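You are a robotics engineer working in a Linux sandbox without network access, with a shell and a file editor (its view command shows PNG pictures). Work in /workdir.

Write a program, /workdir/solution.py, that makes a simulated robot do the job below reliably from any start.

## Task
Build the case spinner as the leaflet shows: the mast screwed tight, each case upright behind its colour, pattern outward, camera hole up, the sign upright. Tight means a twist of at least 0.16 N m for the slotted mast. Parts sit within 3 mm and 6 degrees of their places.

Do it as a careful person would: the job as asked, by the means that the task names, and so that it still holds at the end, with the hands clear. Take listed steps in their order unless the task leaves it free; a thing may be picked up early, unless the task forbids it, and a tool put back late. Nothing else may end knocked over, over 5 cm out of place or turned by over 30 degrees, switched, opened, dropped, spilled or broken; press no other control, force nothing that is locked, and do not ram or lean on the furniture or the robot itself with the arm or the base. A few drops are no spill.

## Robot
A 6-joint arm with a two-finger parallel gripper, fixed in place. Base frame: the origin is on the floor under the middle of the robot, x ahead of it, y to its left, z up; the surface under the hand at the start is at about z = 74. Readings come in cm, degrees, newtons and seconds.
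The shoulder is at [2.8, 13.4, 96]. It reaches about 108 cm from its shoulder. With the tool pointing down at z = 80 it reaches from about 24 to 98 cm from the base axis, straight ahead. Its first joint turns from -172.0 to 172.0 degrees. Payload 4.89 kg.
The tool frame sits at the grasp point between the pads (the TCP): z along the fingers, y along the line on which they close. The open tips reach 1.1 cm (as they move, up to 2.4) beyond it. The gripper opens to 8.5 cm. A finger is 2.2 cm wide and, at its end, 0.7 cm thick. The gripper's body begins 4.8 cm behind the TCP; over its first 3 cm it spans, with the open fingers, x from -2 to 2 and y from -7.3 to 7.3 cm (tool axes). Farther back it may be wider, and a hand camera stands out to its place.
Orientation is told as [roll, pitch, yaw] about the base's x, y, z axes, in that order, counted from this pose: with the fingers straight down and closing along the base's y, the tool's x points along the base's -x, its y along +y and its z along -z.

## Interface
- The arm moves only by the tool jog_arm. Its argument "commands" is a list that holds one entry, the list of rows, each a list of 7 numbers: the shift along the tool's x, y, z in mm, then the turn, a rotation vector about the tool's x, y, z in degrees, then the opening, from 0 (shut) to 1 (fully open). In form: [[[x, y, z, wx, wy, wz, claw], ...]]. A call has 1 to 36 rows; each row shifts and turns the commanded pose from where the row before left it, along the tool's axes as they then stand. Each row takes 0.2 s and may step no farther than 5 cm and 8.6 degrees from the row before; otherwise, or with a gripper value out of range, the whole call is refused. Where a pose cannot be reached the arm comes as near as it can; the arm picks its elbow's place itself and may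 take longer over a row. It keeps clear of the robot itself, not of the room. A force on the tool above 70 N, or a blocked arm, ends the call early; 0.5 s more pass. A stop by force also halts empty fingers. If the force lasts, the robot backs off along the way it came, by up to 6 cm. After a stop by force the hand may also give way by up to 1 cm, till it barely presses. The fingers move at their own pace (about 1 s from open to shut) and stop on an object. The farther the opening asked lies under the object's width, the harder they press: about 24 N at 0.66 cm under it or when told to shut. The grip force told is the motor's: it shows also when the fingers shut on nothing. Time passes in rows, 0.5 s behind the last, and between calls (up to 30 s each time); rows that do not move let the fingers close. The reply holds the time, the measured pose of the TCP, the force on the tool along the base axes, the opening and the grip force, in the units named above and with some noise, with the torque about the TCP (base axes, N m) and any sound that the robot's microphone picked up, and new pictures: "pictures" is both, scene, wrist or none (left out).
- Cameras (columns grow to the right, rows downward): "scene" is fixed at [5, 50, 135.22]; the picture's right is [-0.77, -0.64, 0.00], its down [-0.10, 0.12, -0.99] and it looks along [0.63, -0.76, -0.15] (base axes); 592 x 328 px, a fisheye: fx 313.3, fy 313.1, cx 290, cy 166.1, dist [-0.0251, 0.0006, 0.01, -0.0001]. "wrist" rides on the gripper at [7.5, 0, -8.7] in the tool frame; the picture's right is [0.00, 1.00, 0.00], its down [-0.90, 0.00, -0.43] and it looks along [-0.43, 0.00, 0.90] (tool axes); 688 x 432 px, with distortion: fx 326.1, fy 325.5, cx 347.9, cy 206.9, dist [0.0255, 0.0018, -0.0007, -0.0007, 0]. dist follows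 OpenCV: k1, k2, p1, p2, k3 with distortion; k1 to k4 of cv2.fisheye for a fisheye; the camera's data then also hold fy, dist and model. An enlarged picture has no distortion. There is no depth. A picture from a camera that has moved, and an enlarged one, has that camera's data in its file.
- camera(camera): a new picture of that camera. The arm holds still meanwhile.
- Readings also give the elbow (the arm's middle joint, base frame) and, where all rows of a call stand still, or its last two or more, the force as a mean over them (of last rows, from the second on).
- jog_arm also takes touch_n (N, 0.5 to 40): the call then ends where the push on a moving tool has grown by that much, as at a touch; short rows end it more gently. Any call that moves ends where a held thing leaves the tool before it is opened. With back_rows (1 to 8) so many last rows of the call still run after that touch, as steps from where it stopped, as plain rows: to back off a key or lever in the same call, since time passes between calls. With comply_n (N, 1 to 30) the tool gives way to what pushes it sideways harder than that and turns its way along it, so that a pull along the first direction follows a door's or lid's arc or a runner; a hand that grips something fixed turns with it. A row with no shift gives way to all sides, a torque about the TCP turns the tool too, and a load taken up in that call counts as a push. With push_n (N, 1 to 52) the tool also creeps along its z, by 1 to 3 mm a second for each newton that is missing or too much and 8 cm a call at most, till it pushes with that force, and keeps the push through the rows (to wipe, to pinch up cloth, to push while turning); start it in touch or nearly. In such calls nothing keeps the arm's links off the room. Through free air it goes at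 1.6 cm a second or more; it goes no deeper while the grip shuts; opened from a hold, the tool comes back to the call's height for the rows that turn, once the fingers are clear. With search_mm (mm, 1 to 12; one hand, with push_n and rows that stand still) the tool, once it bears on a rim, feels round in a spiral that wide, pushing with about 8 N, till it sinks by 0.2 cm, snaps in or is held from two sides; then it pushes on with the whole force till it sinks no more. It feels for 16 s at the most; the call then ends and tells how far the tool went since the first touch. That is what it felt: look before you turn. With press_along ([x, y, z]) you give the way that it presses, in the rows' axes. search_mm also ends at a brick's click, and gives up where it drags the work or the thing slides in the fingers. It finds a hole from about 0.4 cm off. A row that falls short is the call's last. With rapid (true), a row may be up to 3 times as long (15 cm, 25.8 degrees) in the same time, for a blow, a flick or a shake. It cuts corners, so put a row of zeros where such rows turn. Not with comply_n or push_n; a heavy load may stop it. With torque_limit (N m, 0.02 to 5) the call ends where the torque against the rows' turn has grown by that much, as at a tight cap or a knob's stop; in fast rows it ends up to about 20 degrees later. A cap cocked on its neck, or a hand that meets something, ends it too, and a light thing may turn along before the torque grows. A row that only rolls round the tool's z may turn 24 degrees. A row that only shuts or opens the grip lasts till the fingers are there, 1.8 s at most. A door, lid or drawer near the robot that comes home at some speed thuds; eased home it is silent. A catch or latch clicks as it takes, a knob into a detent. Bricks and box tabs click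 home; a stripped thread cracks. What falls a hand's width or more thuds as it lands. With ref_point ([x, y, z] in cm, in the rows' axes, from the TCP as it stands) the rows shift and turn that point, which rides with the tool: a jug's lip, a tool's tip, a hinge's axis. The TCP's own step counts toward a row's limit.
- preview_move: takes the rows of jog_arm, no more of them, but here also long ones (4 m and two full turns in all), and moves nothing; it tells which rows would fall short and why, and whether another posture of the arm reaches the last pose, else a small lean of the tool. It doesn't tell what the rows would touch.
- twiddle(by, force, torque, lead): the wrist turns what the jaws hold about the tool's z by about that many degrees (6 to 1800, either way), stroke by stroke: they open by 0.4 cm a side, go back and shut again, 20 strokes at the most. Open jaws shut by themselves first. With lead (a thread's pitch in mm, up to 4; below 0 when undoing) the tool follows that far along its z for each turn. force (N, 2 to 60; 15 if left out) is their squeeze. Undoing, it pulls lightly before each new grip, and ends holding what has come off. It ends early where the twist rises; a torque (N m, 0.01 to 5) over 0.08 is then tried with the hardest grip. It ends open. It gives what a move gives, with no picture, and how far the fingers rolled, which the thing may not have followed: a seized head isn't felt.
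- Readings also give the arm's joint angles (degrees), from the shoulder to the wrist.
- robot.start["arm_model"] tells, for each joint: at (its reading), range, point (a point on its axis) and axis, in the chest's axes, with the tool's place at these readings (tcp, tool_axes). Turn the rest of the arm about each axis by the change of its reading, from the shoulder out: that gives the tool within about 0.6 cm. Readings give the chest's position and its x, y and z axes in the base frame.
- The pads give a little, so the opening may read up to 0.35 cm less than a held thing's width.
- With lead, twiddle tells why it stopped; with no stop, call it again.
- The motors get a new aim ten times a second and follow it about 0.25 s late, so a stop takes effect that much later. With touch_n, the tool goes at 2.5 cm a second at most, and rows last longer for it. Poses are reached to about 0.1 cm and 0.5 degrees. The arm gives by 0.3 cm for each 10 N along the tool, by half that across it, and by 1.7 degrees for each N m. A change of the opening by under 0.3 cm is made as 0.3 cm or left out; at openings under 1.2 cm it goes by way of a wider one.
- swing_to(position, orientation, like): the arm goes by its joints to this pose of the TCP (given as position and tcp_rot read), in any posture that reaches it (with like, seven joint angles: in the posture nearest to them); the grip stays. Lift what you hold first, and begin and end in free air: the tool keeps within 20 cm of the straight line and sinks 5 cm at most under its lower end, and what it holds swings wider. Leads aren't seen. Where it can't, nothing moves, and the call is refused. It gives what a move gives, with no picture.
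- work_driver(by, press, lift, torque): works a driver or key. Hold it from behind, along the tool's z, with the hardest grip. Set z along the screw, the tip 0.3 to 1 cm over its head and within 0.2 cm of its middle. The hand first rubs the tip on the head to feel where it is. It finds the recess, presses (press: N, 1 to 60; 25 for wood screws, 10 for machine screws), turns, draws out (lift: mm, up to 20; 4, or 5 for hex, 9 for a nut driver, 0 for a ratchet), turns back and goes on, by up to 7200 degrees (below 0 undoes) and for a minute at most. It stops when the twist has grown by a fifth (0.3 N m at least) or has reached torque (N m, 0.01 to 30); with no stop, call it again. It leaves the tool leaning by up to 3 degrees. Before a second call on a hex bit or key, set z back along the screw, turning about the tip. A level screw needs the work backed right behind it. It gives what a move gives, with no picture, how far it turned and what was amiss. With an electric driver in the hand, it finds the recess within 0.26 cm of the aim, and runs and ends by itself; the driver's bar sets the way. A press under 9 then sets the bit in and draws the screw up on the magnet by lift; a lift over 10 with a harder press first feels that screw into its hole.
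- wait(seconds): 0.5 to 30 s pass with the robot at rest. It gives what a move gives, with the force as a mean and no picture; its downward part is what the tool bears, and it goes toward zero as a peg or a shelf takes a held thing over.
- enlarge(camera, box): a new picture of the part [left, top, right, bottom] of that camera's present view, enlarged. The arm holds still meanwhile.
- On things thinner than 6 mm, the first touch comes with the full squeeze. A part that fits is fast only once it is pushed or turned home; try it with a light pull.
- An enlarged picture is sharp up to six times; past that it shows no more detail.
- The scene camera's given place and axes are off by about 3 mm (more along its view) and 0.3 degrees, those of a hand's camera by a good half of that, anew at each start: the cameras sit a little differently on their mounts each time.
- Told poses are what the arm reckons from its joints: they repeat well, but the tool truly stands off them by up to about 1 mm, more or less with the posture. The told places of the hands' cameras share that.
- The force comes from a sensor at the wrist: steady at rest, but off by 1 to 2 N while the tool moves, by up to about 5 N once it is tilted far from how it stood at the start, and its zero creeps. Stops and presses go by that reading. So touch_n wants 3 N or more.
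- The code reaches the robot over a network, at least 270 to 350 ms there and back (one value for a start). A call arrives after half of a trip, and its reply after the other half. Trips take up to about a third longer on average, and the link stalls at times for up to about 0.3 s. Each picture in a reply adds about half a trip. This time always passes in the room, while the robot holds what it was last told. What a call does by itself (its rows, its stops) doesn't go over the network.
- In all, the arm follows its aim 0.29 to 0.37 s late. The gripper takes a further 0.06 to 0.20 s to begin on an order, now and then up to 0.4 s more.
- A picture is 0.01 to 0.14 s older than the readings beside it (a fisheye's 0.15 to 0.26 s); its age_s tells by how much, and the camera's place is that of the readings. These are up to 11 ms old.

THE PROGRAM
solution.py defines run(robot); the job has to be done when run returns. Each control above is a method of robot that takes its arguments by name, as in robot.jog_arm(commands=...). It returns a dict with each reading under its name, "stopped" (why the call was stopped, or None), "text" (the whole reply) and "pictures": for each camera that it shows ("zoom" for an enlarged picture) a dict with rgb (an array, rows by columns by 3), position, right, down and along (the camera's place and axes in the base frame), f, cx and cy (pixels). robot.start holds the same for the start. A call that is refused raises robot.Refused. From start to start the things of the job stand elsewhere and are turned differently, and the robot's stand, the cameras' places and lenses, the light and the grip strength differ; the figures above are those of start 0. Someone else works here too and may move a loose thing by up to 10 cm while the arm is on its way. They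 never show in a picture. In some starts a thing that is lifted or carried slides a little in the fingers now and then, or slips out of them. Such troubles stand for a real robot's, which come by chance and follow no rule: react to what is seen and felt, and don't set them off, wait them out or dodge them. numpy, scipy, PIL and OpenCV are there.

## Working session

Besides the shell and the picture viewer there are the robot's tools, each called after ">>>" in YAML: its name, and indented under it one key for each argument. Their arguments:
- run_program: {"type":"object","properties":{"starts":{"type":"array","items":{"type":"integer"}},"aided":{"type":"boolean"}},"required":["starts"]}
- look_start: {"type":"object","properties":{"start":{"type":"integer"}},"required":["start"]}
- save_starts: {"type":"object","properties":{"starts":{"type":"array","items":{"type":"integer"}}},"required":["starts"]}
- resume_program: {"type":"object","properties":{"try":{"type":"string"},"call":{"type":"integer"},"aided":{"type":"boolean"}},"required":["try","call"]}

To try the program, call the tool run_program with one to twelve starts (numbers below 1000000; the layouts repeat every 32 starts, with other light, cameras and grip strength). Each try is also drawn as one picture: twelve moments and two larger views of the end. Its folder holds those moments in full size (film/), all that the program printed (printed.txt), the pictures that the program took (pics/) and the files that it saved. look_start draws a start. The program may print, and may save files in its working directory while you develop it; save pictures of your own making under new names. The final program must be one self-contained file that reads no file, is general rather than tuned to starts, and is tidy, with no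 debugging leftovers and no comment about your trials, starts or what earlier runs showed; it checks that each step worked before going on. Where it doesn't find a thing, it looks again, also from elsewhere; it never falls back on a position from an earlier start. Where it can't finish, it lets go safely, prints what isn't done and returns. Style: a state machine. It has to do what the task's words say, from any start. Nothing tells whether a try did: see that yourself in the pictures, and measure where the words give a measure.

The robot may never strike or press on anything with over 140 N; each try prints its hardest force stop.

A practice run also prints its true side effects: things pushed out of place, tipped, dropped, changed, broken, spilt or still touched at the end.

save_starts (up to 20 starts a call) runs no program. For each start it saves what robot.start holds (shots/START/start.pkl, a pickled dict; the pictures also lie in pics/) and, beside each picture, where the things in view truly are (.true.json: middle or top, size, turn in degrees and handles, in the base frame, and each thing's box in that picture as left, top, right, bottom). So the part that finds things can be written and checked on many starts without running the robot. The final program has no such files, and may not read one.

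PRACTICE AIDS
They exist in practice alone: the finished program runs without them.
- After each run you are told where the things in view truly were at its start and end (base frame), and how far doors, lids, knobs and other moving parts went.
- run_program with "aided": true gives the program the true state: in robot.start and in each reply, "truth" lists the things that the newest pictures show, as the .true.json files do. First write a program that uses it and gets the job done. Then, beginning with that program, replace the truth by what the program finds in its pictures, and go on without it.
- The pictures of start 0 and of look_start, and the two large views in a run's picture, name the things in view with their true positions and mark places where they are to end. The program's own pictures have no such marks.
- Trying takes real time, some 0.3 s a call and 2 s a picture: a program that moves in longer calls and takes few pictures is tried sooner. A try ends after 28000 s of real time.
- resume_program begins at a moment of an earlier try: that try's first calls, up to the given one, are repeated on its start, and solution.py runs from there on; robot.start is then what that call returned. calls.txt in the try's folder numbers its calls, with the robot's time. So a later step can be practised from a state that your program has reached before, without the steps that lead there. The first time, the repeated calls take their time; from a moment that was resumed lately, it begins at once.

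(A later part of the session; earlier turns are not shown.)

```bash
cd /workdir && cat src/30_hand.py src/40_sight.py
```

```text
# --------------------------------------------------------------------------
# The hand and the arm
# --------------------------------------------------------------------------

FULL_OPENING = 8.5
POINTING_DOWN = np.diag([-1.0, 1.0, -1.0])
WRIST_RANGE = 165.0


def tip_reach(width):
    """How far the finger tips stand beyond the TCP at an opening."""
    return math.sqrt(5.715 ** 2 - (width / 2 - 0.49) ** 2) - 3.2


def hand_links(width):
    """The links of both fingers as (one end, other end, radius, half width); the ends are (y, z) in the tool frame."""
    face, tip = width / 2, tip_reach(width)
    swing = math.asin(3.76 / 5.715) - math.asin((face - 0.49) / 5.715) - 0.12
    knuckle = (3.06 + 3.45 * math.cos(swing), -8.34 + 3.45 * math.sin(swing))
    inner, outer = (face + 0.78, tip - 4.49), (face + 2.57, tip - 5.0)
    links = [((face + 0.35, tip - 0.35), (face + 0.35, tip - 3.5), 0.35, 1.1),
             ((face + 0.9, tip - 1.0), (face + 0.9, tip - 4.0), 0.42, 0.85),
             (inner, outer, 0.6, 1.4), (outer, knuckle, 0.65, 1.35),
             (knuckle, (3.06, -8.34), 0.65, 0.7), (inner, (1.27, -7.7), 0.65, 1.85)]
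    return [((side * a[0], a[1]), (side * b[0], b[1]), radius, half) for side in (-1, 1) for a, b, radius, half in links]


@functools.lru_cache(maxsize=256)
def hand_balls(width):
    """Balls (x, y, z, radius) in the tool frame that fill the fingers, the hand's body, the camera and the wrist."""
    balls = []
    for a, b, radius, half in hand_links(width):
        spine = np.linspace(a, b, math.ceil(math.dist(a, b) / radius / 1.3) + 1)
        across = np.linspace(radius - half, half - radius, math.ceil(2 * (half - radius) / radius / 1.3) + 1)
        balls += [(x, y, z, radius) for y, z in spine for x in across]
    balls += [(0, y, -6.4, 1.6) for y in (-1.2, 0, 1.2)] + [(0, y, -8.4, 1.7) for y in (-2.6, -0.9, 0.9, 2.6)]
    balls += [(2.6 * math.cos(a), 2.6 * math.sin(a), -11.4, 1.25) for a in np.arange(12) * math.pi / 6]
    balls += [(0, 0, z, 3.9) for z in (-14, -16, -18, -21)] + [(0, 0, -25, 5.5)]
    balls += [(8.3, 0, -10, 2.0), (6, 0, -11.4, 0.8), (4.6, 0, -12, 0.8)]
    balls += [(-4.4, y, z, 1.3) for y in (-0.6, 0.6) for z in (-9.4, -11.2)]
    return np.array(balls)


def tool_pose(position, yaw, lean=(0.0, 0.0)):
    """The tool at a yaw, then leant from straight down by a level rotation vector."""
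    return shift(*position) @ turn(*lean) @ turn(z=yaw) @ pose(POINTING_DOWN)


class Kinematics:
    """The arm's joints for poses of the tool, in the posture with the elbow up and the wrist down."""

    def __init__(self, start):
        model = start['arm_model']
        points = np.array(model['point']) + start['chest position']
        tcp = np.array(model['tcp']) + start['chest position']
        across = np.array(model['axis'][1])
        shoulder, elbow, wrist = (p - across * ((p - points[0]) @ across) for p in points[[1, 3, 4]])
        bend, roll = np.array(model['axis'][5]), np.array(model['axis'][6])
        self.origin = shoulder
        self.upper, self.fore = math.dist(shoulder, elbow), math.dist(elbow, wrist)
        self.link = abs((points[6] - points[4]) @ bend)
        self.hand = abs((tcp - points[5]) @ roll)
        self.offset = (tcp - roll * self.hand - shoulder) @ across

    def solve(self, tools):
        """For each pose: its reserve of reach, the last joint's angle, and three points on the arm."""
        x_axis, z_axis = tools[:, :3, 0], tools[:, :3, 2]
        centre = tools[:, :3, 3] - self.hand * z_axis - self.origin
        flat = np.maximum(np.hypot(centre[:, 0], centre[:, 1]), self.offset + 1e-6)
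        first = np.arctan2(centre[:, 1], centre[:, 0]) - np.arcsin(self.offset / flat)
        out = np.stack([np.cos(first), np.sin(first), 0 * first], -1)
        across = np.cross(UP, out)
        sideways = (z_axis * across).sum(1)
        link = np.cross(unit(z_axis - across * sideways[:, None]), across)
        wrist = centre - self.offset * across - self.link * link
        span = np.linalg.norm(wrist, axis=1)
        last = np.degrees(np.arctan2(-(x_axis * np.cross(z_axis, link)).sum(1), -(x_axis * link).sum(1)))
        reserve = np.minimum.reduce([self.upper + self.fore - 0.7 - span, span - 22.0, flat - 24.0,
                                     40 * (0.94 - np.abs(sideways)), 20 * ((link * out).sum(1) - 0.1),
                                     WRIST_RANGE - np.abs(last)])
        joints = np.stack([wrist + 4.0 * across, wrist + self.offset * across, wrist - 6.0 * unit(wrist)], 1)
        return reserve, last, joints + self.origin

    def reserve(self, tool):
        return self.solve(tool[None])[0][0]

    def attitude(self, tool):
        """The tool's lean, and its yaw unwrapped so that the last joint stays in its range."""
        z_axis = tool[:3, 2]
        lean = unit(np.cross(-UP, z_axis)) * angle_between(-UP, z_axis)
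        yaw = heading(-(turn(*-lean) @ tool)[:3, 0])
        expected = heading(tool[:3, 3] - self.hand * z_axis - self.origin) - 12 - self.solve(tool[None])[1][0]
        return np.array([lean[0], lean[1], expected + wrap(yaw - expected)])

    def between(self, a, b, stride, swing):
        """Poses on the straight way from a to b, without a, at most a stride and a swing apart; it starts and ends gently."""
        first, last = self.attitude(a), self.attitude(b)
        count = math.ceil(max(math.dist(a[:3, 3], b[:3, 3]) / stride, np.linalg.norm(last - first) / swing))
        steps = [0.35, *[1.0] * max(0, count - 1), 0.5, 0.15] if count > 1 else [1.0]
        poses = []
        for share in np.cumsum(steps) / sum(steps):
            attitude = first + share * (last - first)
            poses.append(tool_pose(a[:3, 3] + share * (b[:3, 3] - a[:3, 3]), attitude[2], attitude[:2]))
        return poses


class Arm:
    """Moves the tool to poses in the base frame, and keeps the last readings."""

    def __init__(self, robot):
        self.robot = robot
        self.reading = robot.start
        self.kinematics = Kinematics(robot.start)
        self.offset = np.zeros(3)
        self.aim = self.tool
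        self.opening = FULL_OPENING

    @property
    def told(self):
        axes = Rotation.from_euler('xyz', self.reading['tcp_rot'], degrees=True).as_matrix()
        return pose(axes @ POINTING_DOWN, self.reading['position'])

    @property
    def tool(self):
        return shift(*self.offset) @ self.told

    @property
    def width(self):
        return self.reading['width']

    @property
    def force(self):
        return np.array(self.reading['wrist_force'])

    def agree_with(self, tool):
        """Counts further moves from where the camera's data put the tool."""
        self.offset = (tool - self.told)[:3, 3]
        self.aim = pose(self.aim[:3, :3], tool[:3, 3])

    def call(self, control, **arguments):
        """Runs a control that moves the tool by itself, and gives its reply's text."""
        self.reading = getattr(self.robot, control)(**arguments)
        self.aim = self.tool
        return self.reading['text']

    def run(self, poses, **options):
        """Goes through poses that lie a row apart; tells why it was stopped, if it was."""
        for first in range(0, len(poses), 36):
            batch, rows, begin = poses[first:first + 36], [], self.aim
            for before, after in zip([begin] + batch, batch):
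                step = inverse(before) @ after
                rows.append([*map(float, 10 * step[:3, 3]), *map(float, rotation_vector(step[:3, :3])),
                             min(1.0, self.opening / FULL_OPENING)])
            self.reading = self.robot.jog_arm(commands=[rows], pictures='none', **options)
            self.aim, text = batch[-1], self.reading['text']
            if "row's line" in text:
                way = unit(self.aim[:3, 3] - begin[:3, 3])
                self.aim = shift(*way * ((self.tool - self.aim)[:3, 3] @ way)) @ self.aim
            distance, angle = gap(self.aim, self.tool)
            is_free = np.linalg.norm(self.force) < 5
            if 'the measured one' in text or distance > 1.5 or (is_free and (distance > 0.45 or angle > 1.2)):
                self.aim = self.tool
            if self.reading['stopped'] or 'stopped in row' in text or 'out of reach' in text:
                return self.reading['stopped'] or text
        return None

    def move(self, *waypoints, stride=4.0, swing=8.0, **options):
        poses, last = [], self.aim
        for waypoint in waypoints:
            if max(gap(last, waypoint)) > 1e-3:
                poses += self.kinematics.between(last, waypoint, stride, swing) + [waypoint]
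            last = waypoint
        return self.run(poses[:-1], **options)

    def feel(self, *waypoints, force, stride=0.4):
        """Goes through poses, but no farther than a touch; tells whether it was stopped."""
        return self.move(*waypoints, stride=stride, swing=2.0, touch_n=force) is not None

    def press_down(self, force, search):
        """Feels round for a hole, at most so many mm off, and pushes what is held down into it."""
        row = [0.0] * 6 + [self.opening / FULL_OPENING]
        self.call('jog_arm', commands=[[row] * 3], pictures='none', push_n=force, search_mm=search,
                  press_along=(-self.aim[2, :3]).tolist())

    def set_opening(self, width):
        if width != self.opening:
            self.opening = width
            self.run([self.aim])


# --------------------------------------------------------------------------
# Seeing
# --------------------------------------------------------------------------

# Hue range, and the chroma at which a pixel begins to count, both taken against the mat's colour.
HUES = {'blue': (80, 135, 0.2), 'green': (-168, -120, 0.17), 'orange': (-70, -16, 0.5), 'pink': (-5, 35, 0.26),
        'purple': (2, 56, 0.2), 'wood': (-58, -25, 0.22), 'yellow': (-85, -51, 0.33)}


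def log_colours(rgb):
    """Red and blue against green, and the brightness, as logarithms."""
    levels = np.log(rgb + 4.0)
    return levels[..., 0] - levels[..., 1], levels[..., 2] - levels[..., 1], levels.max(-1)


def sample(image, pixels):
    pixels = pixels.astype(np.float32)
    return cv2.remap(image, pixels[..., 0], pixels[..., 1], cv2.INTER_LINEAR, borderMode=cv2.BORDER_CONSTANT)


def told_place(picture):
    axes = np.array([picture['right'], picture['down'], picture['along']]).T
    return pose(Rotation.from_matrix(axes).as_matrix(), picture['position'])


class Camera:
    """The hand camera: its told place on the tool, how far it truly sits off that, and the mat's colour in it."""

    def __init__(self, picture, tool):
        self.mount = inverse(tool) @ told_place(picture)
        self.error = np.eye(4)
        self.tint = None

    def learn_tint(self, view):
        """Takes the commonest dull colour on the table in front of the robot for the mat's."""
        spots = np.mgrid[45:95, -30:50, TABLE_TOP:TABLE_TOP + 1].reshape(3, -1).T
        pixels = view.project(spots)
        red, blue, _ = log_colours(sample(view.rgb, pixels[None, view.shows(pixels)])[0])
        counts, reds, blues = np.histogram2d(red, blue, 30, [(-0.3, 0.1), (-0.3, 0.2)])
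        i, j = np.unravel_index(cv2.blur(counts, (3, 3)).argmax(), counts.shape)
        alike = np.hypot(red - reds[i:i + 2].mean(), blue - blues[j:j + 2].mean()) < 0.04
        self.tint = np.median(red[alike]), np.median(blue[alike])

    def learn_mount(self, views):
        """Parts the told place on the tool from the steady offset between the arm's and the camera's readings."""
        terms = np.vstack([np.hstack([view.reading[:3, :3], np.eye(3)]) for view in views])
        offsets = np.hstack([(view.told - view.reading)[:3, 3] for view in views])
        turns = Rotation.from_matrix([view.reading[:3, :3].T @ view.told[:3, :3] for view in views])
        self.mount = pose(turns.mean().as_matrix(), np.linalg.lstsq(terms, offsets, rcond=None)[0][:3])


class View:
    """One picture of the hand camera."""

    def __init__(self, picture, camera, reading, width):
        self.camera, self.reading, self.told = camera, reading, told_place(picture)
        self.rgb = cv2.GaussianBlur(picture['rgb'].astype(np.float32), (0, 0), 0.6)
        self.focal = np.array([picture['f'], picture.get('fy', picture['f'])])
        self.centre = np.array([picture['cx'], picture['cy']])
        self.bulge = picture.get('dist', np.zeros(4))[:4]
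        self.maps = {}
        clear = np.zeros(self.rgb.shape[:2], np.uint8)
        clear[2:int(0.955 * len(clear)), 2:-2] = 1
        fingers = hand_balls(round(min(FULL_OPENING, width), 1))
        fingers = fingers[(fingers[:, 2] > -9) & (fingers[:, 0] < 3)]
        centres = carry(self.tool, fingers[:, :3])
        depths = carry(inverse(self.eye), centres)[:, 2]
        for pixel, depth, radius in zip(self.project(centres), depths, fingers[:, 3]):
            if depth > 2:
                cv2.circle(clear, tuple(map(int, pixel)), int(self.focal[0] * (radius + 0.27) / depth), 0, -1)
        self.clear = clear

    @property
    def eye(self):
        return self.told @ self.camera.error

    @property
    def tool(self):
        return self.told @ inverse(self.camera.mount)

    def project(self, points):
        local = carry(inverse(self.eye), points)
        flat = np.clip(local[..., :2] / np.maximum(local[..., 2:], 1e-3), -4, 4)
        x, y = flat[..., 0], flat[..., 1]
        k1, k2, p1, p2 = self.bulge
        square = x * x + y * y
        gain = 1 + square * (k1 + k2 * square) + 2 * (p1 * y + p2 * x)
        return np.stack([x * gain + p2 * square, y * gain + p1 * square], -1) * self.focal + self.centre

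    def shows(self, pixels):
        """Which pixels lie in the picture and are not covered by the fingers."""
        height, width = self.clear.shape
        return self.clear[np.clip(pixels[..., 1], 0, height - 1).astype(int),
                          np.clip(pixels[..., 0], 0, width - 1).astype(int)] > 0

    def paint(self, name):
        """How much each pixel looks like a paint, from 0 to 1."""
        if not self.maps:
            red, blue, light = log_colours(cv2.GaussianBlur(self.rgb, (0, 0), 0.6))
            red, blue = red - self.camera.tint[0], blue - self.camera.tint[1]
            chroma = np.hypot(red, blue)
            on_mat = light[(chroma < 0.03) & (self.clear > 0)]
            light = light - (np.percentile(on_mat, 60) if len(on_mat) > 2000 else np.percentile(light, 55))
            self.maps = {'hue': np.degrees(np.arctan2(blue, red)), 'chroma': chroma, 'light': light,
                         'grey': 0.77 * red + 0.64 * blue, 'warm': 0.64 * red - 0.77 * blue}
        if name not in self.maps:
            self.maps[name] = self.likeness(name, *(self.maps[key] for key in ('hue', 'chroma', 'light', 'grey', 'warm')))
        return self.maps[name]

    @staticmethod
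    def likeness(name, hue, chroma, light, grey, warm):
        if name in HUES:
            low, high, least = HUES[name]
            return ramp(hue, low - 4, low + 4) * ramp(-hue, -high - 4, -high + 4) * ramp(chroma, least, least + 0.15)
        dull = ramp(-chroma, -0.32, -0.22)
        if name == 'mat':
            return ramp(-chroma, -0.08, -0.04) * ramp(light, -1.2, -0.8)
        if name == 'white':
            return dull * ramp(light, -0.05, 0.25) * np.maximum(ramp(chroma, 0.03, 0.07), ramp(light, 0.25, 0.35))
        if name == 'paper':
            return dull * ramp(chroma, 0.05, 0.09) * ramp(light, -1.1, -0.8)
        if name == 'metal':
            return dull * np.maximum(ramp(np.abs(light), 0.12, 0.35), ramp(chroma, 0.03, 0.07))
        neutral = ramp(grey, 0.04, 0.09) * ramp(-np.abs(warm), -0.14, -0.07) * ramp(-light, -0.2, 0.05)
        return dull * np.maximum(neutral, ramp(-light, 0.9, 1.3))


def first_hits(things, eye, rays):
    """For each ray: how far it goes, and the paint that it meets."""
    depths, paints = np.full(len(rays), np.inf), np.full(len(rays), None)

    def passing(centre, radius, directions):
        return centre @ centre - np.maximum(directions @ centre, 0) ** 2 < radius ** 2

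    for thing in things:
        if not passing(thing.middle - eye, thing.kind.radius, rays).any():
            continue
        local_eye, local_rays = carry(inverse(thing.pose), eye), rays @ thing.pose[:3, :3]
        for solid in thing.kind.looks(thing.pose):
            near = np.flatnonzero(passing(solid.centre - local_eye, solid.radius, local_rays))
            if len(near):
                entries = solid.entry(local_eye, local_rays[near])
                is_first = entries < depths[near]
                depths[near[is_first]], paints[near[is_first]] = entries[is_first], solid.paint
    return depths, paints


def outline(thing, view, others):
    """Points on the visible outlines of a thing's painted solids, with outward normals in the picture and paints."""
    eye = view.eye
    points, tangents, paints = [], [], []
    for solid in thing.kind.looks(thing.pose):
        corners = carry(thing.pose, solid.points)
        if solid.paint is None or ((corners - eye[:3, 3]) @ eye[:3, 2]).min() < 2:
            continue
        local = carry(inverse(eye), corners)
        flat = local[:, :2] / local[:, 2:] * view.focal
        loop = cv2.convexHull(flat.astype(np.float32), returnPoints=False)[:, 0]
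        after = np.roll(loop, -1)
        lengths = np.linalg.norm(flat[after] - flat[loop], axis=1)
        ends = np.cumsum(lengths)
        marks = np.arange(1.0, ends[-1], max(3.0, ends[-1] / 110))
        side = np.searchsorted(ends, marks)
        steps = (corners[after] - corners[loop])[side]
        points.append(corners[after][side] - steps * ((ends[side] - marks) / lengths[side])[:, None])
        tangents.append(unit(steps))
        paints += [solid.paint] * len(marks)
    if not paints:
        return np.zeros((0, 3)), np.zeros((0, 2)), np.array([], object)
    points, tangents, paints = np.vstack(points), np.vstack(tangents), np.array(paints, object)
    pixels = view.project(points)
    along = unit(view.project(points + 0.02 * tangents) - pixels)
    normals = np.stack([along[:, 1], -along[:, 0]], -1)
    keep = view.shows(pixels + 3 * normals) & view.shows(pixels - 3 * normals)
    points, tangents, normals, paints = points[keep], tangents[keep], normals[keep], paints[keep]
    reach = np.linalg.norm(points - eye[:3, 3], axis=1)
    rays = (points - eye[:3, 3]) / reach[:, None]
    outward = unit(np.cross(tangents, rays)) / view.focal[0]
    depths, met = first_hits([thing, *others], eye[:3, 3], unit(np.vstack([rays + k * outward for k in (-1.0, 0.3, 2.5)])))
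    (inner, _, outer), (inner_paint, near_paint, outer_paint) = np.split(depths, 3), np.split(met, 3)
    keep = ((inner_paint == paints) & (inner > reach - 2 * thing.kind.radius)
            & (near_paint != paints) & (outer_paint != paints) & (outer > reach - 0.5))
    return points[keep], normals[keep], paints[keep]


def find_edges(view, pixels, normals, paints, radius):
    """Along each normal: the offset of the likeliest border of the paint, and how clear it is from 0 to 1."""
    offsets = np.arange(-radius - 3, radius + 4)
    lines = pixels[:, None] + offsets[None, :, None] * normals[:, None]
    aside = normals[:, None, ::-1] * (1, -1)
    colours = sum(sample(view.rgb, lines + step * aside) for step in (-1, 0, 1)) / 3
    likeness = np.zeros(lines.shape[:2])
    for paint in set(paints):
        likeness[paints == paint] = sample(view.paint(paint), lines[paints == paint])
    slope = np.linalg.norm(colours[:, 4:-2] - colours[:, 2:-4], axis=-1)
    contrast = slope / (colours[:, 3:-3].mean(-1) + 25)
    inside = np.maximum(likeness[:, 1:-5], likeness[:, 2:-4])
    outside = np.minimum(likeness[:, 5:-1], likeness[:, 6:])
    border = np.where((paints == 'metal')[:, None], 0.25 + 0.5 * inside, (0.2 + 0.8 * inside) * (1 - 0.9 * outside))
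    clarity = ramp(contrast, 0.03, 0.16) * border
    clarity[:, 1:-1] *= (slope[:, 1:-1] >= slope[:, :-2]) & (slope[:, 1:-1] >= slope[:, 2:])
    clarity[:, [0, -1]] = 0
    clarity *= view.shows(lines[:, 3:-3])
    appeal = clarity * np.sqrt(np.minimum(contrast, 0.6)) * np.exp(-0.7 * (offsets[3:-3] / radius) ** 2)
    rows, best = np.arange(len(pixels)), np.clip(appeal.argmax(1), 1, 2 * radius - 1)
    before, peak, after = (slope[rows, best + step] for step in (-1, 0, 1))
    return best - radius + np.clip(0.5 * (after - before) / (2 * peak - before - after + 1e-6), -0.5, 0.5), clarity[rows, best]


class Match:
    """The outline of a thing in one view, paired with the edges found near it."""

    def __init__(self, thing, view, others, reach):
        self.thing, self.view = thing, view
        points, self.normals, paints = outline(thing, view, others)
        self.points = carry(inverse(thing.pose), points)
        self.scale = view.focal[0] / max(5.0, math.dist(thing.middle, view.eye[:3, 3]))
        self.radius = int(np.clip(reach * self.scale, 3, 30))
        self.edges, self.clarity = view.project(points), np.zeros(len(points))
        if len(points):
            offsets, self.clarity = find_edges(view, self.edges, self.normals, paints, self.radius)
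            self.edges = self.edges + offsets[:, None] * self.normals

    def misses(self):
        return ((self.edges - self.view.project(carry(self.thing.pose, self.points))) * self.normals).sum(1)

    def hits(self):
        return ramp(self.clarity, 0.12, 0.35) * ramp(-np.abs(self.misses()), -1.4 - 0.05 * self.scale, -0.7)

    def equations(self, slack):
        """Weighted misses, and how they change as the thing and as the camera is shifted and turned."""
        eye, points, misses = self.view.eye, carry(self.thing.pose, self.points), self.misses()
        local = carry(inverse(eye), points)
        pull = np.c_[self.normals, -(self.normals * local[:, :2]).sum(1) / local[:, 2]] * self.view.focal[0] / local[:, 2:]
        in_room = pull @ eye[:3, :3].T
        by_thing = np.c_[in_room, np.radians(np.cross(points - self.thing.middle, in_room))]
        by_camera = -np.c_[pull, np.radians(np.cross(local, pull))]
        weights = np.sqrt(self.clarity * min(1.0, 40 / len(points))) / (1 + (misses / max(0.8, slack * self.radius)) ** 2)
        return misses * weights, by_thing * weights[:, None], by_camera * weights[:, None]


def stiffness_of(thing, spread, frame):
    """How firmly a thing's middle is tied to its pose, if that may be off by a spread of shifts and turns in a frame."""
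    frame = shift(*thing.middle) if frame is None else frame
    into_frame = np.kron(np.eye(2), frame[:3, :3].T)
    into_frame[:3, 3:] = frame[:3, :3].T @ np.radians(np.cross(np.eye(3), frame[:3, 3] - thing.middle)).T
    stiffness = into_frame.T @ np.diag(1 / np.square(spread)) @ into_frame
    if thing.kind.period == 0:
        stiffness[3:, 3:] += 1e4 * np.outer(thing.pose[:3, 2], thing.pose[:3, 2])
    return stiffness


def adjust(things, views, others, spread, frame=None, reaches=(1.2, 0.6, 0.3, 0.15), camera=None):
    """Moves things, and a camera if one is given, until their outlines lie on the edges in the views."""
    stiffness = [stiffness_of(thing, spread, frame) for thing in things]
    if camera:
        stiffness.append(np.diag(1 / np.square([0.2, 0.2, 0.4, 0.25, 0.25, 0.25])))
    prior = block_diag(*stiffness)
    moved, matches = np.zeros(len(prior)), []
    for reach in reaches:
        matches = [Match(thing, view, [other for other in others if other is not thing], reach)
                   for thing in things for view in views]
        matches = [match for match in matches if len(match.points) >= 4]
        for slack in (1.0, 0.5, 0.25):
            normal, right = prior.copy(), -prior @ moved
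            for match in matches:
                misses, by_thing, by_camera = match.equations(slack)
                terms, first = np.zeros((len(misses), len(prior))), 6 * things.index(match.thing)
                terms[:, first:first + 6] = by_thing
                if camera:
                    terms[:, -6:] = by_camera
                normal += terms.T @ terms
                right += terms.T @ misses
            step = np.linalg.solve(normal, right)
            moved += step
            for thing, six in zip(things, step.reshape(-1, 6)):
                thing.pose = shift(*thing.middle) @ screw(six) @ shift(*-thing.middle) @ thing.pose
            if camera:
                camera.error = camera.error @ screw(step[-6:])
    return matches


class Fit:
    """A thing fitted to views, and how well they bear it out: as a whole, and with its four sides counting alike."""

    def __init__(self, thing, views, others, spread, **options):
        self.thing = Thing(thing.kind, thing.pose)
        matches = adjust([self.thing], views, [other for other in others if other is not thing], spread, **options)
        self.pose = self.thing.pose
        hits = np.hstack([[], *(match.hits() for match in matches)])
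        sides = np.hstack([[], *(np.arctan2(*match.normals.T) for match in matches)])
        sides = np.round(sides / (math.pi / 2)) % 4
        self.count = len(hits)
        self.support = hits.sum() / (self.count + 8)
        self.all_round = np.mean([(hits[sides == side].sum() + 1) / ((sides == side).sum() + 2) for side in range(4)])


class Hull:
    """How well the views agree that a paint fills the space over an area of the table."""
    PITCH = 0.5

    def __init__(self, views, low, high, floor, screens):
        self.views, self.layers = views, {}
        self.open = [view.clear.astype(np.float32) for view in views]
        for (view, mask), thing in itertools.product(zip(views, self.open), screens):
            for solid in thing.kind.solids:
                corners = carry(thing.pose, solid.points)
                if carry(inverse(view.eye), corners)[:, 2].min() > 2:
                    cv2.fillConvexPoly(mask, cv2.convexHull(view.project(corners).round().astype(np.int32)), 0)
        x, y = np.mgrid[low[0]:high[0]:self.PITCH, low[1]:high[1]:self.PITCH]
        self.ground = np.stack([x, y, floor(x, y)], -1)

    def layer(self, paint, height):
        key = paint, round(height, 1)
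        if key not in self.layers:
            total, count = 0.0, 0.0
            for view, mask in zip(self.views, self.open):
                pixels = view.project(self.ground + height * UP)
                shown = sample(mask, pixels)
                total, count = total + shown * sample(view.paint(paint), pixels), count + shown
            self.layers[key] = ((total / np.maximum(count, 1)) ** 2).astype(np.float32)
        return self.layers[key]

    def scores(self, kind, placed):
        """For each spot: how well the part, placed over it like this, fills the hull and ends where that ends."""
        painted = [solid for solid in kind.looks(placed) if solid.paint]
        heights = carry(placed, np.vstack([solid.points for solid in painted]))[:, 2]
        low, high = heights.min(), heights.max()
        levels = [high - 0.1] if high - low < 1.3 else np.linspace(low + 0.4, high - 0.4, min(5, 2 + int((high - low) / 3)))
        size = math.ceil((kind.radius + 1.5) / self.PITCH)
        x, y = np.mgrid[-size:size + 1, -size:size + 1] * self.PITCH
        total, count = 0.0, 0
        for level in levels:
            spots = carry(inverse(placed), np.stack([x, y, 0 * x + level], -1))
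            paints = np.full(x.shape, None)
            for solid in painted:
                paints[(spots @ solid.planes[:, :3].T + solid.planes[:, 3]).max(-1) < 0.18] = solid.paint
            for paint in set(paints.flat) - {None}:
                inside = (paints == paint).astype(np.uint8)
                rim = cv2.dilate(inside, np.ones((7, 7), np.uint8)) - cv2.dilate(inside, np.ones((3, 3), np.uint8))
                weight = 0.3 if paint == 'metal' else 1.0
                template = weight * (inside / inside.sum() - 0.8 * rim / rim.sum())
                total = total + cv2.filter2D(self.layer(paint, level), -1, template, borderType=cv2.BORDER_CONSTANT)
                count += weight
        return total / count

    def guesses(self, kind, rest, most):
        """The likeliest poses of a part that rests in a given way."""
        found = []
        for yaw in np.arange(0, max(kind.period, 1) if rest == 'upright' else 360, min(15.0, 90 / kind.radius)):
            scores = self.scores(kind, turn(z=yaw) @ kind.rests[rest])
            is_peak = (scores >= cv2.dilate(scores, np.ones((9, 9), np.uint8))) & (scores > 0.15)
            found += [(score, yaw, spot) for score, spot in zip(scores[is_peak], self.ground[is_peak])]
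        kept = []
        for score, yaw, spot in sorted(found, key=lambda guess: -guess[0]):
            if len(kept) < most and not any(abs(wrap(yaw - y)) < 50 and math.dist(spot, s) < 3.5 for y, s in kept):
                kept.append((yaw, spot))
        return [shift(*spot) @ turn(z=yaw) @ kind.rests[rest] for yaw, spot in kept]


def slot_heading(views, top):
    """The direction of the slot across the mast's top: along it the brightness changes least."""
    along, across = np.mgrid[-1:1:41j, -0.9:0.9:73j]
    headings = np.arange(0, 180, 0.5)
    strengths = np.zeros(len(headings))
    for view in views:
        light = np.log(view.rgb.mean(-1) + 10)
        for i, angle in enumerate(headings):
            profile = sample(light, view.project(carry(top @ turn(z=angle), np.stack([along, across, 0 * along], -1)))).mean(0)
            strengths[i] += np.square(np.diff(profile)).sum()
    best = headings[strengths.argmax()]
    offsets = wrap(2 * (headings - best)) / 2
    weights = np.maximum(strengths - 0.7 * strengths.max(), 0) * (np.abs(offsets) < 20)
    if strengths.max() < 3 * np.median(strengths):
        raise Trouble("the mast's slot cannot be made out")
    return best + weights @ offsets / weights.sum()
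```

```bash
cd /workdir && cat src/50_world.py src/60_plan.py
```

```text
# --------------------------------------------------------------------------
# What is known of the table
# --------------------------------------------------------------------------

# How far a pose may be off, in shift and turn:
GUESSED = (1.5, 1.5, 0.6, 5.0, 5.0, 15.0)
LEVEL = (1.0, 1.0, 0.02, 0.1, 0.1, 10.0)        # standing flat on what is under it
SEATED = (0.3, 0.3, 0.5, 3.0, 3.0, 3.0)
BUILT_IN = (0.15, 0.15, 0.02, 0.2, 0.2, 1.5)
ON_THE_POST = (0.3, 0.3, 0.02, 0.1, 0.1, 10.0)
AT_HAND = (0.3, 0.3, 0.03, 0.2, 0.2, 1.5)       # just seen from near by
GRIPPED = (0.15, 0.06, 0.04, 1.0, 0.5, 1.0)     # along the tool's axes
SLID = (0.8, 0.06, 0.8, 1.0, 8.0, 1.0)
SWUNG = (0.25, 0.06, 0.06, 1.0, 8.0, 1.0)       # a case is seen edge-on, which hardly tells its depth
WELL_SEEN = 0.5


class World:
    """The things that were found, and the means to find them."""

    def __init__(self, things=()):
        self.things = list(things)

    def every(self, kind):
        return [thing for thing in self.things if thing.kind is kind and not thing.is_lost]

    def the(self, kind):
        if not self.every(kind):
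            raise Trouble(f'the {kind.name} is not in sight')
        return self.every(kind)[0]

    def loose(self, kind):
        return [thing for thing in self.every(kind) if thing.base is None]

    def missing(self):
        return [kind for kind, count in NEEDED.items() if len(self.every(kind)) < count]

    def move(self, thing, where):
        """Gives a thing a new pose; what is built in on it goes along."""
        for rider in self.things:
            if rider.base is thing:
                self.move(rider, where @ inverse(thing.pose) @ rider.pose)
        thing.pose = where

    def floor(self, x, y, below=math.inf):
        """The height of what a thing would rest on, of the flat things that begin below some height."""
        height = np.full(np.shape(x), TABLE_TOP)
        for kind, top in ((MAT, MAT_THICKNESS), (FOOT, FOOT_TOP), (DISC, DISC_PLATE)):
            for thing in [thing for thing in self.every(kind) if thing.pose[2, 3] < below]:
                local = carry(inverse(thing.pose), np.stack([x, y, 0 * x + thing.pose[2, 3]], -1))
                local[..., 2] = kind.solids[0].centre[2]
                height = np.where(kind.solids[0].distance(local) < 0, np.maximum(height, thing.pose[2, 3] + top), height)
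        return height

    def grounded(self, thing, spared):
        """The same thing as it would lie flat on what is under it."""
        flat = thing.levelled()
        lowest = carry(flat.pose, flat.kind.corners)[:, 2].min()
        under = World([other for other in self.things if other is not spared])
        return Thing(thing.kind, shift(z=under.floor(*flat.middle[:2], lowest + 0.6) - lowest) @ flat.pose)

    def rack_for(self, thing):
        """The rack that an upright case or sign must be standing in, unless that is known already."""
        place = carry(thing.pose, UP) - UP
        if (thing.kind.rack is None or thing.rest != 'upright' or place[2] > TABLE_TOP + 2
                or any(math.dist(rack.pose[:3, 3], place) < 4 for rack in self.every(thing.kind.rack))):
            return []
        return [Thing(thing.kind.rack, shift(*place) @ turn(z=heading(thing.pose[:3, 0])))]

    def fit(self, thing, views, spread, spared=None, **options):
        others = [other for other in self.things if not other.is_lost and other is not spared and other.kind is not MAT]
        return Fit(thing, views, others + self.rack_for(thing), spread, **options)

    def follow(self, thing, views, spread, **options):
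        """Brings a thing's pose up to date; tells whether the views show it near where it was."""
        fit = self.fit(thing, views, spread, **options)
        if fit.support >= WELL_SEEN:
            self.move(thing, fit.pose)
        return fit.support >= WELL_SEEN

    def follow_spinner(self, views):
        """Brings the foot, with all that is built on it, and the disc's turn up to date; tells whether they are seen."""
        foot = self.the(FOOT)
        top = next((disc for disc in self.every(DISC) if disc.base), foot)
        fit = self.fit(top, views, ON_THE_POST, reaches=(0.8, 0.4, 0.2, 0.12))
        if fit.support < WELL_SEEN + 0.15:
            hull = Hull(views, top.middle - 14, top.middle + 14, lambda x, y: 0 * x + top.pose[2, 3], [])
            fits = [self.fit(Thing(top.kind, guess), views, ON_THE_POST, top) for guess in hull.guesses(top.kind, 'upright', 2)]
            fit = max([fit] + [other for other in fits if other.support > fit.support + 0.1], key=lambda fit: fit.support)
        if fit.support >= WELL_SEEN:
            self.move(foot, shift(*(fit.pose - top.pose)[:2, 3]) @ foot.pose)
            self.move(top, top.pose @ turn(z=heading((inverse(top.pose) @ fit.pose)[:3, 0])))
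        return fit.support >= WELL_SEEN

    def settle(self, thing, views, **options):
        """Fits a guess to views; one that all but rests flat on what is under it is taken to do so."""
        fit = self.fit(thing, views, GUESSED, **options)
        flat = self.grounded(fit.thing, thing)
        if ((thing.kind.rack and thing.rest == 'upright') or gap(flat.pose, fit.pose)[1] > 25
                or math.dist(flat.middle, fit.thing.middle) > 1.2):
            return fit
        level = self.fit(flat, views, LEVEL, thing, reaches=(0.8, 0.4, 0.2))
        return level if level.support > fit.support - (0.2 if thing.kind is MAST else 0.13) else fit

    def is_taken(self, thing):
        """Tells whether another part is known to be in this one's place."""
        body = carry(thing.pose, thing.kind.body)
        return any((other.distance(body) < 0.05).mean() > (0.12 if other.kind is thing.kind else 0.45)
                   for kind in NEEDED for other in self.every(kind) if math.dist(other.middle, thing.middle) < 20)

    def search(self, kind, views, low, high, least=WELL_SEEN):
        """Adds the things of a kind that are missing and that the views show over an area."""
        wanted = NEEDED.get(kind, 1) - len(self.every(kind))
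        screens = [thing for thing in self.things if thing.kind not in (MAT, FOOT, DISC) and not thing.is_lost]
        hull = Hull(views, low, high, self.floor, screens)
        fits = []
        for rest in kind.rests:
            guesses = hull.guesses(kind, rest, 3 + (3 if rest == 'upright' else 1) * wanted)
            fits += [self.settle(Thing(kind, guess), views, reaches=(1.5, 0.8, 0.4, 0.2)) for guess in guesses]
            if wanted == 1 and any(fit.support > 0.8 and not self.is_taken(fit.thing) for fit in fits):
                break
        for _ in range(wanted):
            fits = [fit for fit in fits if fit.support > least - 0.15 and not self.is_taken(fit.thing)]
            fits = [self.settle(fit.thing, views, reaches=(0.5, 0.2)) for fit in fits]
            best = max(fits, key=lambda fit: fit.support, default=None)
            if best is None or best.support < least:
                break
            fits.remove(best)
            self.add(self.right_way_round(best.thing, views) if kind.rack is CASE_RACK else best.thing)

    def right_way_round(self, case, views):
        """Of the poses of a case that have the same outline, the one with the camera hole where it is seen."""
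        def cover(thing):
            pixels = [(view, view.project(carry(thing.pose, CAMERA_HOLE))) for view in views]
            paints = [sample(view.paint(thing.kind.solids[0].paint), at[None])[0][view.shows(at)] for view, at in pixels]
            return np.hstack([1.0, *paints]).mean()

        middle = shift(*case.kind.centre)
        flips = [Thing(case.kind, case.pose @ middle @ flip @ inverse(middle))
                 for flip in (turn(), turn(z=180), turn(x=180), turn(y=180))]
        return self.settle(min((flip for flip in flips if flip.pose[2, 2] > -0.5), key=cover), views, reaches=(0.5, 0.2)).thing

    def add(self, thing):
        lost = [other for other in self.things if other.kind is thing.kind and other.is_lost]
        if lost:
            self.things.remove(min(lost, key=lambda other: math.dist(other.middle, thing.middle)))
        self.things += [thing] + self.rack_for(thing)

    def search_table(self, kinds, views):
        """Searches the mat and the table round it."""
        middle = self.the(MAT).middle[:2]
        for kind in kinds:
            self.search(kind, views, middle - (27, 56), middle + (19.5, 56))

    def find_peg(self, views):
        """Adds the peg that the mast stands on or has fallen from."""
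        for mast in self.every(MAST):
            if mast.rest == 'upright':
                self.things.append(Thing(MAST_PEG, mast.pose))
            else:
                self.search(MAST_PEG, views, mast.middle[:2] - 9, mast.middle[:2] + 9)

    def is_gone(self, thing, views):
        """Tells whether views should show a thing plainly and do not."""
        views = [view for view in views if math.dist(thing.middle, view.eye[:3, 3]) < 50
                 and view.shows(view.project(carry(thing.pose, thing.kind.corners))).mean() > 0.8]
        fit = self.fit(thing, views, SEATED, reaches=(0.5, 0.25))
        return fit.count > 30 and fit.support < 0.25

    def check_loose_things(self, views):
        for thing in [thing for kind in NEEDED if kind is not FOOT for thing in self.loose(kind)]:
            thing.is_lost = self.is_gone(thing, views)


# --------------------------------------------------------------------------
# Planning
# --------------------------------------------------------------------------

X_AXIS, Y_AXIS = np.eye(3)[:2]
PAD_HALF = 1.1
APPROACH = 10.0
AMPLE = 2.6


class Grasp:
    """A way to hold a part: the tool's pose in the part's frame, and the opening on it and on the way to it."""

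    def __init__(self, tip, way, closing, width, room, cost, can_build=True):
        self.tool = pose(np.array([np.cross(closing, way), closing, way]).T, tip - way * tip_reach(width))
        self.width, self.opening, self.cost, self.can_build = width, width + room, cost, can_build


def slanted(lean, down=-UP):
    """The fingers' direction, leant from one that points down at the part toward the part's x axis."""
    return down * math.cos(math.radians(lean)) + X_AXIS * math.sin(math.radians(lean))


def corner_drop(lean):
    """How far a leaning finger's corner lies under the middle of its tip."""
    return PAD_HALF * abs(math.sin(math.radians(lean)))


def round_grasps(width, height):
    return [Grasp(height * UP, -UP, turn(z=yaw)[:3, 1], width, room, 0.0)
            for yaw in range(0, 360, 15) for room in (2.4, 1.3)]


def mast_grasps():
    grasps = round_grasps(3.2, MAST_HEIGHT - 2.4)
    for lean, height, side in itertools.product((35, 45, 55), (5, 6.5, 8, 9.5), (-1, 1)):
        tip = np.array([1.05 - corner_drop(90 - lean), 0, height])
        grasps.append(Grasp(tip, slanted(lean), side * Y_AXIS, 1.6, 2.0, 0.1 * abs(height - 8), can_build=False))
    return grasps


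def holder_grasps():
    grasps = []
    for x, lean, side in itertools.product((0, -2, 2, -2.7, 2.7, -3.3, 3.3), range(-60, 61, 15), (-1, 1)):
        cost = 0.05 * abs(x) + (0.4 if x * side > 0 else 0.0)
        for room in (2.0, 1.2):
            if abs(lean) <= 30:
                tip = np.array([x, 0.795, HOLDER_FRONT + 0.35 + corner_drop(lean)])
                grasps.append(Grasp(tip, slanted(lean), side * Y_AXIS, 0.3, room, cost))
            if abs(x) < 3 or abs(lean) <= 15:
                tip = np.array([x, 0, 1.0 + corner_drop(lean)])
                grasps.append(Grasp(tip, slanted(lean), side * Y_AXIS, 1.89, room, cost + 0.3))
    lying = ((Y_AXIS, HOLDER_FRONT, (0.45, 0.0)), (-Y_AXIS, HOLDER_HEIGHT, (0.65, 0.0)))
    for (down, width, depths), lean, x, side in itertools.product(lying, (-55, -45, -35, 35, 45, 55), (0.5, 2.0), (-1, 1)):
        for depth, room in itertools.product(depths, (2.0, 1.2)):
            tip = np.array([-math.copysign(x, lean), 0, width / 2]) + down * (depth - corner_drop(lean))
            grasps.append(Grasp(tip, slanted(lean, down), side * UP, width, room, 1.0 - depth, can_build=False))
    return grasps


def case_grasps():
    """A hollow case sits firmly only by a top corner; the camera is put outside that, to see down the edge."""
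    return [Grasp(np.array([3.25 * side, 0, CASE_HEIGHT - 1.1]) + 1.3 * slanted(lean), slanted(lean), -side * Y_AXIS, 1.14, room, 0.0)
            for side in (-1, 1) for lean in range(-40, 41, 10) for room in (2.0, 1.3)]


def sign_grasps():
    return [Grasp(np.array([x, 0, SIGN_HEIGHT - 2.6 + corner_drop(lean)]), slanted(lean), side * Y_AXIS, 0.4, room, 0.15 * abs(x))
            for x in (0, -2, 2, -3.5, 3.5) for lean in range(-30, 31, 15) for side in (-1, 1) for room in (2.0, 1.2)]


GRASPS = {RING: round_grasps(4.8, 0.2), COLLAR: round_grasps(3.0, 0.2), DISC: round_grasps(3.4, 0.9),
          MAST: mast_grasps(), HOLDER: holder_grasps(), SIGN: sign_grasps(), **{case: case_grasps() for case in CASES.values()}}
LEAFLET = Kind('leaflet', [box((0, 15), (-27, 27), (0, 34))])
SHELF = Kind('shelf', [box((0, 30), (-80, 80), (0, 30))])


def set_down_rise(thing):
    return 3.5 if thing.kind.rack else 2.0


class Plan:
    """How a thing is held, where it goes, and from how far above it is lowered there."""

    def __init__(self, thing, grasp, goal, rise, cost):
        self.thing, self.grasp, self.goal, self.rise, self.cost = thing, copy.copy(grasp), goal, rise, cost


class Planner:
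    """Finds grasps, places to set things down, places to look from, and ways that touch nothing."""

    def __init__(self, world, kinematics):
        self.world, self.kinematics = world, kinematics
        self.random = np.random.default_rng(1)

    def obstacles(self, spared=None):
        """The things, and the room behind and above the mat that the leaflet and the shelf may take up."""
        things = [thing for thing in self.world.things if thing is not spared]
        for mat in self.world.every(MAT):
            things += [Thing(LEAFLET, shift(*mat.pose[:3, 3]) @ shift(19.3) @ turn(y=35)), Thing(SHELF, shift(*mat.pose[:3, 3]) @ shift(18, 0, 64))]
        return things

    def balls(self, tools, width, load=None):
        """The hand, the wrist's joints and the points of a load, as balls for each pose of the tool."""
        balls = hand_balls(round(width, 1))
        if load is not None:
            balls = np.vstack([balls, np.c_[load, np.zeros(len(load))]])
        centres = balls[:, :3] @ tools[:, :3, :3].transpose(0, 2, 1) + tools[:, None, :3, 3]
        return np.concatenate([centres, self.kinematics.solve(tools)[2]], 1), np.r_[balls[:, 3], 6.0, 6.0, 6.0]

    def clearances(self, tools, width, obstacles, load=None):
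        """For the table and each obstacle, and for each pose of the tool: the gap, up to an ample one."""
        centres, radii = self.balls(np.array(tools), width, load)
        gaps = np.full((1 + len(obstacles), len(tools)), AMPLE)
        gaps[0] = np.minimum(AMPLE, (centres[..., 2] - radii).min(1) - TABLE_TOP)
        by_axis = np.ascontiguousarray(centres.transpose(2, 0, 1))
        lows, highs = by_axis - radii - AMPLE, by_axis + radii + AMPLE
        low, high = lows.min((1, 2)), highs.max((1, 2))
        for row, thing in zip(gaps[1:], obstacles):
            middle, extent = thing.middle, np.abs(thing.pose[:3, :3]) @ thing.kind.half
            if (low < middle + extent).all() and (high > middle - extent).all():
                tool, ball = np.nonzero(((lows < (middle + extent)[:, None, None]) & (highs > (middle - extent)[:, None, None])).all(0))
                if len(tool):
                    np.minimum.at(row, tool, thing.distance(centres[tool, ball]) - radii[ball])
        return gaps

    def tightness(self, grasp, where, thing, way_out):
        """A cost for how near the hand comes to things, holding a part at a pose and leaving it open; infinite for a touch."""
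        tool, others = where @ grasp.tool, self.obstacles(thing)
        shut = self.clearances([shift(z=rise) @ tool for rise in (0, 2, 4.5)], grasp.width, others).min(1)
        if shut.min() < 0.08:
            return math.inf
        leaving = [shift(*way_out * distance) @ tool for distance in (0, 1.2, 2.5, 4, 6, 8, APPROACH)]
        opened = self.clearances(leaving, grasp.opening, others + [Thing(thing.kind, where)]).min(1)
        gaps = np.minimum(np.r_[shut, AMPLE], opened)
        return math.inf if gaps.min() < 0.08 else 3 * np.square(np.maximum(0.9 - gaps, 0)).sum()

    def strain(self, tools, offsets):
        """A cost for each pose that grows with lean and near the end of the reach; infinite if it or a pose off it is beyond."""
        reserve, last, _ = self.kinematics.solve(tools)
        for offset in offsets:
            beside = tools.copy()
            beside[:, :3, 3] += offset
            reserve = np.minimum(reserve, self.kinematics.solve(beside)[0])
        lean = np.degrees(np.arccos(np.clip(-tools[:, 2, 2], -1, 1)))
        cost = 0.015 * lean + 0.25 * np.maximum(4 - reserve, 0) + 0.003 * np.abs(last)
        return np.where((reserve < 0) | (lean > 63) | (np.abs(tools[:, 2, 1]) > 0.35), math.inf, cost)

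    def plans(self, thing, goals, rise, is_building=True):
        """Ways to take a thing to one of some poses, coming down from a rise above it; about the cheapest first."""
        grasps = [grasp for grasp in GRASPS[thing.kind] if grasp.can_build or not is_building]
        holds = np.array([grasp.tool for grasp in grasps])
        picks = thing.pose @ holds
        costs = self.strain(picks, [4.5 * UP, -APPROACH * picks[:, :3, 2]]) + [grasp.cost for grasp in grasps]
        costs = costs + np.array([self.strain(goal @ holds, [max(rise + 1, 6) * UP]) for goal in goals])
        at_pick, queue = {}, []
        for index in np.argsort(costs, axis=None)[:600]:
            g, h = np.unravel_index(index, costs.shape)
            while queue and queue[0].cost <= costs[g, h]:
                yield queue.pop(0)
            if costs[g, h] == math.inf:
                return
            if h not in at_pick:
                at_pick[h] = self.tightness(grasps[h], thing.pose, thing, -picks[h, :3, 2])
            if at_pick[h] < math.inf:
                cost = costs[g, h] + at_pick[h] + self.tightness(grasps[h], goals[g], thing, UP)
                if cost < math.inf:
                    queue = sorted(queue + [Plan(thing, grasps[h], goals[g], rise, cost)], key=lambda plan: plan.cost)
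        yield from queue

    def free_places(self, thing, rests):
        """Poses on the most open parts of the mat or, for a case or the sign, in the empty racks."""
        if thing.kind.rack:
            others = [other for other in self.obstacles(thing) if other.kind in NEEDED]
            racks = [rack.pose for rack in self.world.every(thing.kind.rack)
                     if all(other.distance(carry(rack.pose, 2 * UP)) > 1.5 for other in others)]
            return [rack @ turn(z=yaw) @ thing.kind.rests['upright'] for rack in racks for yaw in (0, 180)]
        mat = self.world.the(MAT)
        spots = carry(mat.pose, np.mgrid[-10:8.1:2, -34:34.1:2, 1:2].reshape(3, -1).T * (1, 1, MAT_THICKNESS))
        room = np.min([other.distance(spots + height * UP) for other in self.obstacles(thing) if other is not mat for height in (0.5, 3)], axis=0)
        costs = 0.3 * np.maximum(13 - room, 0) + 0.01 * np.linalg.norm(spots - thing.middle, axis=1)
        chosen = []
        for i in np.argsort(costs):
            if len(chosen) < 5 and room[i] > thing.kind.half[0] + 1 and all(math.dist(spots[i], spots[j]) > 5 for j in chosen):
                chosen.append(i)
        return [shift(*spots[i]) @ turn(z=yaw) @ thing.kind.rests[rest] for i in chosen for rest in rests for yaw in range(0, 360, 30)]

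    def detour(self, thing, goals, rise):
        """A plan that sets a thing down where it can be taken in a better way."""
        for rests in (['upright'], [rest for rest in thing.kind.rests if rest.endswith('end')]):
            places = self.free_places(thing, rests) if rests else []
            for plan in itertools.islice(self.plans(thing, places, set_down_rise(thing), False) if places else (), 12):
                before, thing.pose = thing.pose, plan.goal
                onward = goals if rests == ['upright'] else self.free_places(thing, ['upright'])
                can_go_on = any(self.plans(thing, onward, rise))
                thing.pose = before
                if can_go_on:
                    return plan
        return None

    def cost_at(self, thing, grasp, goal, rise):
        """The cost of putting a thing that is held to a goal."""
        return self.strain((goal @ grasp.tool)[None], [max(rise + 1, 6) * UP])[0] + self.tightness(grasp, goal, thing, UP)

    def way_back(self, thing, grasp):
        """A plan that sets a thing that is held down on a free place."""
        rise = set_down_rise(thing)
        plans = [Plan(thing, grasp, goal, rise, self.cost_at(thing, grasp, goal, rise) + (0 if goal[2, 2] > 0.9 else 5))
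                 for goal in self.free_places(thing, thing.kind.rests)]
        if all(plan.cost == math.inf for plan in plans):
            raise Trouble(f'there is no place to set the {thing.kind.name} down')
        return min(plans, key=lambda plan: plan.cost)

    def viewpoint(self, target, yaw, tilt, distance, camera):
        """A pose in reach and in free air from which the camera sees a point about as asked, or None."""
        options = itertools.product((0, -25, 25, -50, 50, -80, 80, 180), (1, 0.6, 1.3, 0.2), (0, 5, -4, 11))
        for swing, share, farther in sorted(options, key=lambda o: abs(o[0]) / 25 + 3 * abs(o[1] - 1) + abs(o[2]) / 6):
            tool = turn(z=yaw + swing) @ turn(y=12 - tilt * share) @ pose(POINTING_DOWN)
            sight = (turn(z=yaw + swing) @ turn(y=-tilt * share))[:3, :3] @ -UP
            tool = shift(*(target - (distance + farther) * sight - carry(tool, camera.mount[:3, 3]))) @ tool
            if self.kinematics.reserve(tool) > 1.5 and self.clearances([tool], FULL_OPENING, self.obstacles()).min() > 2.5:
                return tool
        return None

    def is_open(self, a, b, width, obstacles, load, is_level_leg):
        """Tells whether the straight way between two poses is in reach and no tighter than it has to be."""
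        tools = np.array([a] + self.kinematics.between(a, b, 2.0, 8.0))
        reserve = self.kinematics.solve(tools)[0]
        if reserve.min() < min(0.0, reserve[0] - 0.1):
            return False
        gaps = self.clearances(tools, width, obstacles, load)
        if is_level_leg:
            return bool((gaps.min(1) > np.minimum(1.5, np.maximum(0.5, np.minimum(gaps[:, 0], gaps[:, -1]) - 0.15))).all())
        return bool((gaps.min(1) > np.minimum(0.3, np.minimum(gaps[:, 0], gaps[:, -1]) - 0.1)).all())

    def route(self, start, goal, width, held=None, grasp=None):
        """Waypoints that lead up from a pose, across above the loose things, and down to another pose."""
        obstacles, load = self.obstacles(held), None if held is None else carry(inverse(grasp.tool), held.kind.body)
        depth = max(tool[2, 3] - (centres[0, :, 2] - radii).min()
                    for tool in (start, goal) for centres, radii in [self.balls(tool[None], width, load)])
        is_short = math.dist(start[:2, 3], goal[:2, 3]) < 4 and gap(start, goal)[1] < 15
        lowest = max(start[2, 3], goal[2, 3]) if is_short else TABLE_TOP + 9 + depth
        for attempt in range(200):
            rises = (3 * attempt,) * 2 if attempt < 8 else self.random.uniform(-6, 20, 2)
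            first, last = (shift(z=max(0.0, lowest + rise - tool[2, 3])) @ tool for tool, rise in zip((start, goal), rises))
            across = [first, last]
            if attempt >= 8:
                ways = self.kinematics.between(first, last, 4.0, 10.0)
                across.insert(1, shift(*self.random.normal((-6, 0, 4), (9, 9, 6))) @ ways[self.random.integers(len(ways))])
            if (all(self.is_open(a, b, width, obstacles, load, True) for a, b in zip(across, across[1:]))
                    and all(self.is_open(a, b, width, obstacles, load, False) for a, b in ((start, first), (last, goal)))):
                return across + [goal]
        raise Trouble('no free way was found')
```

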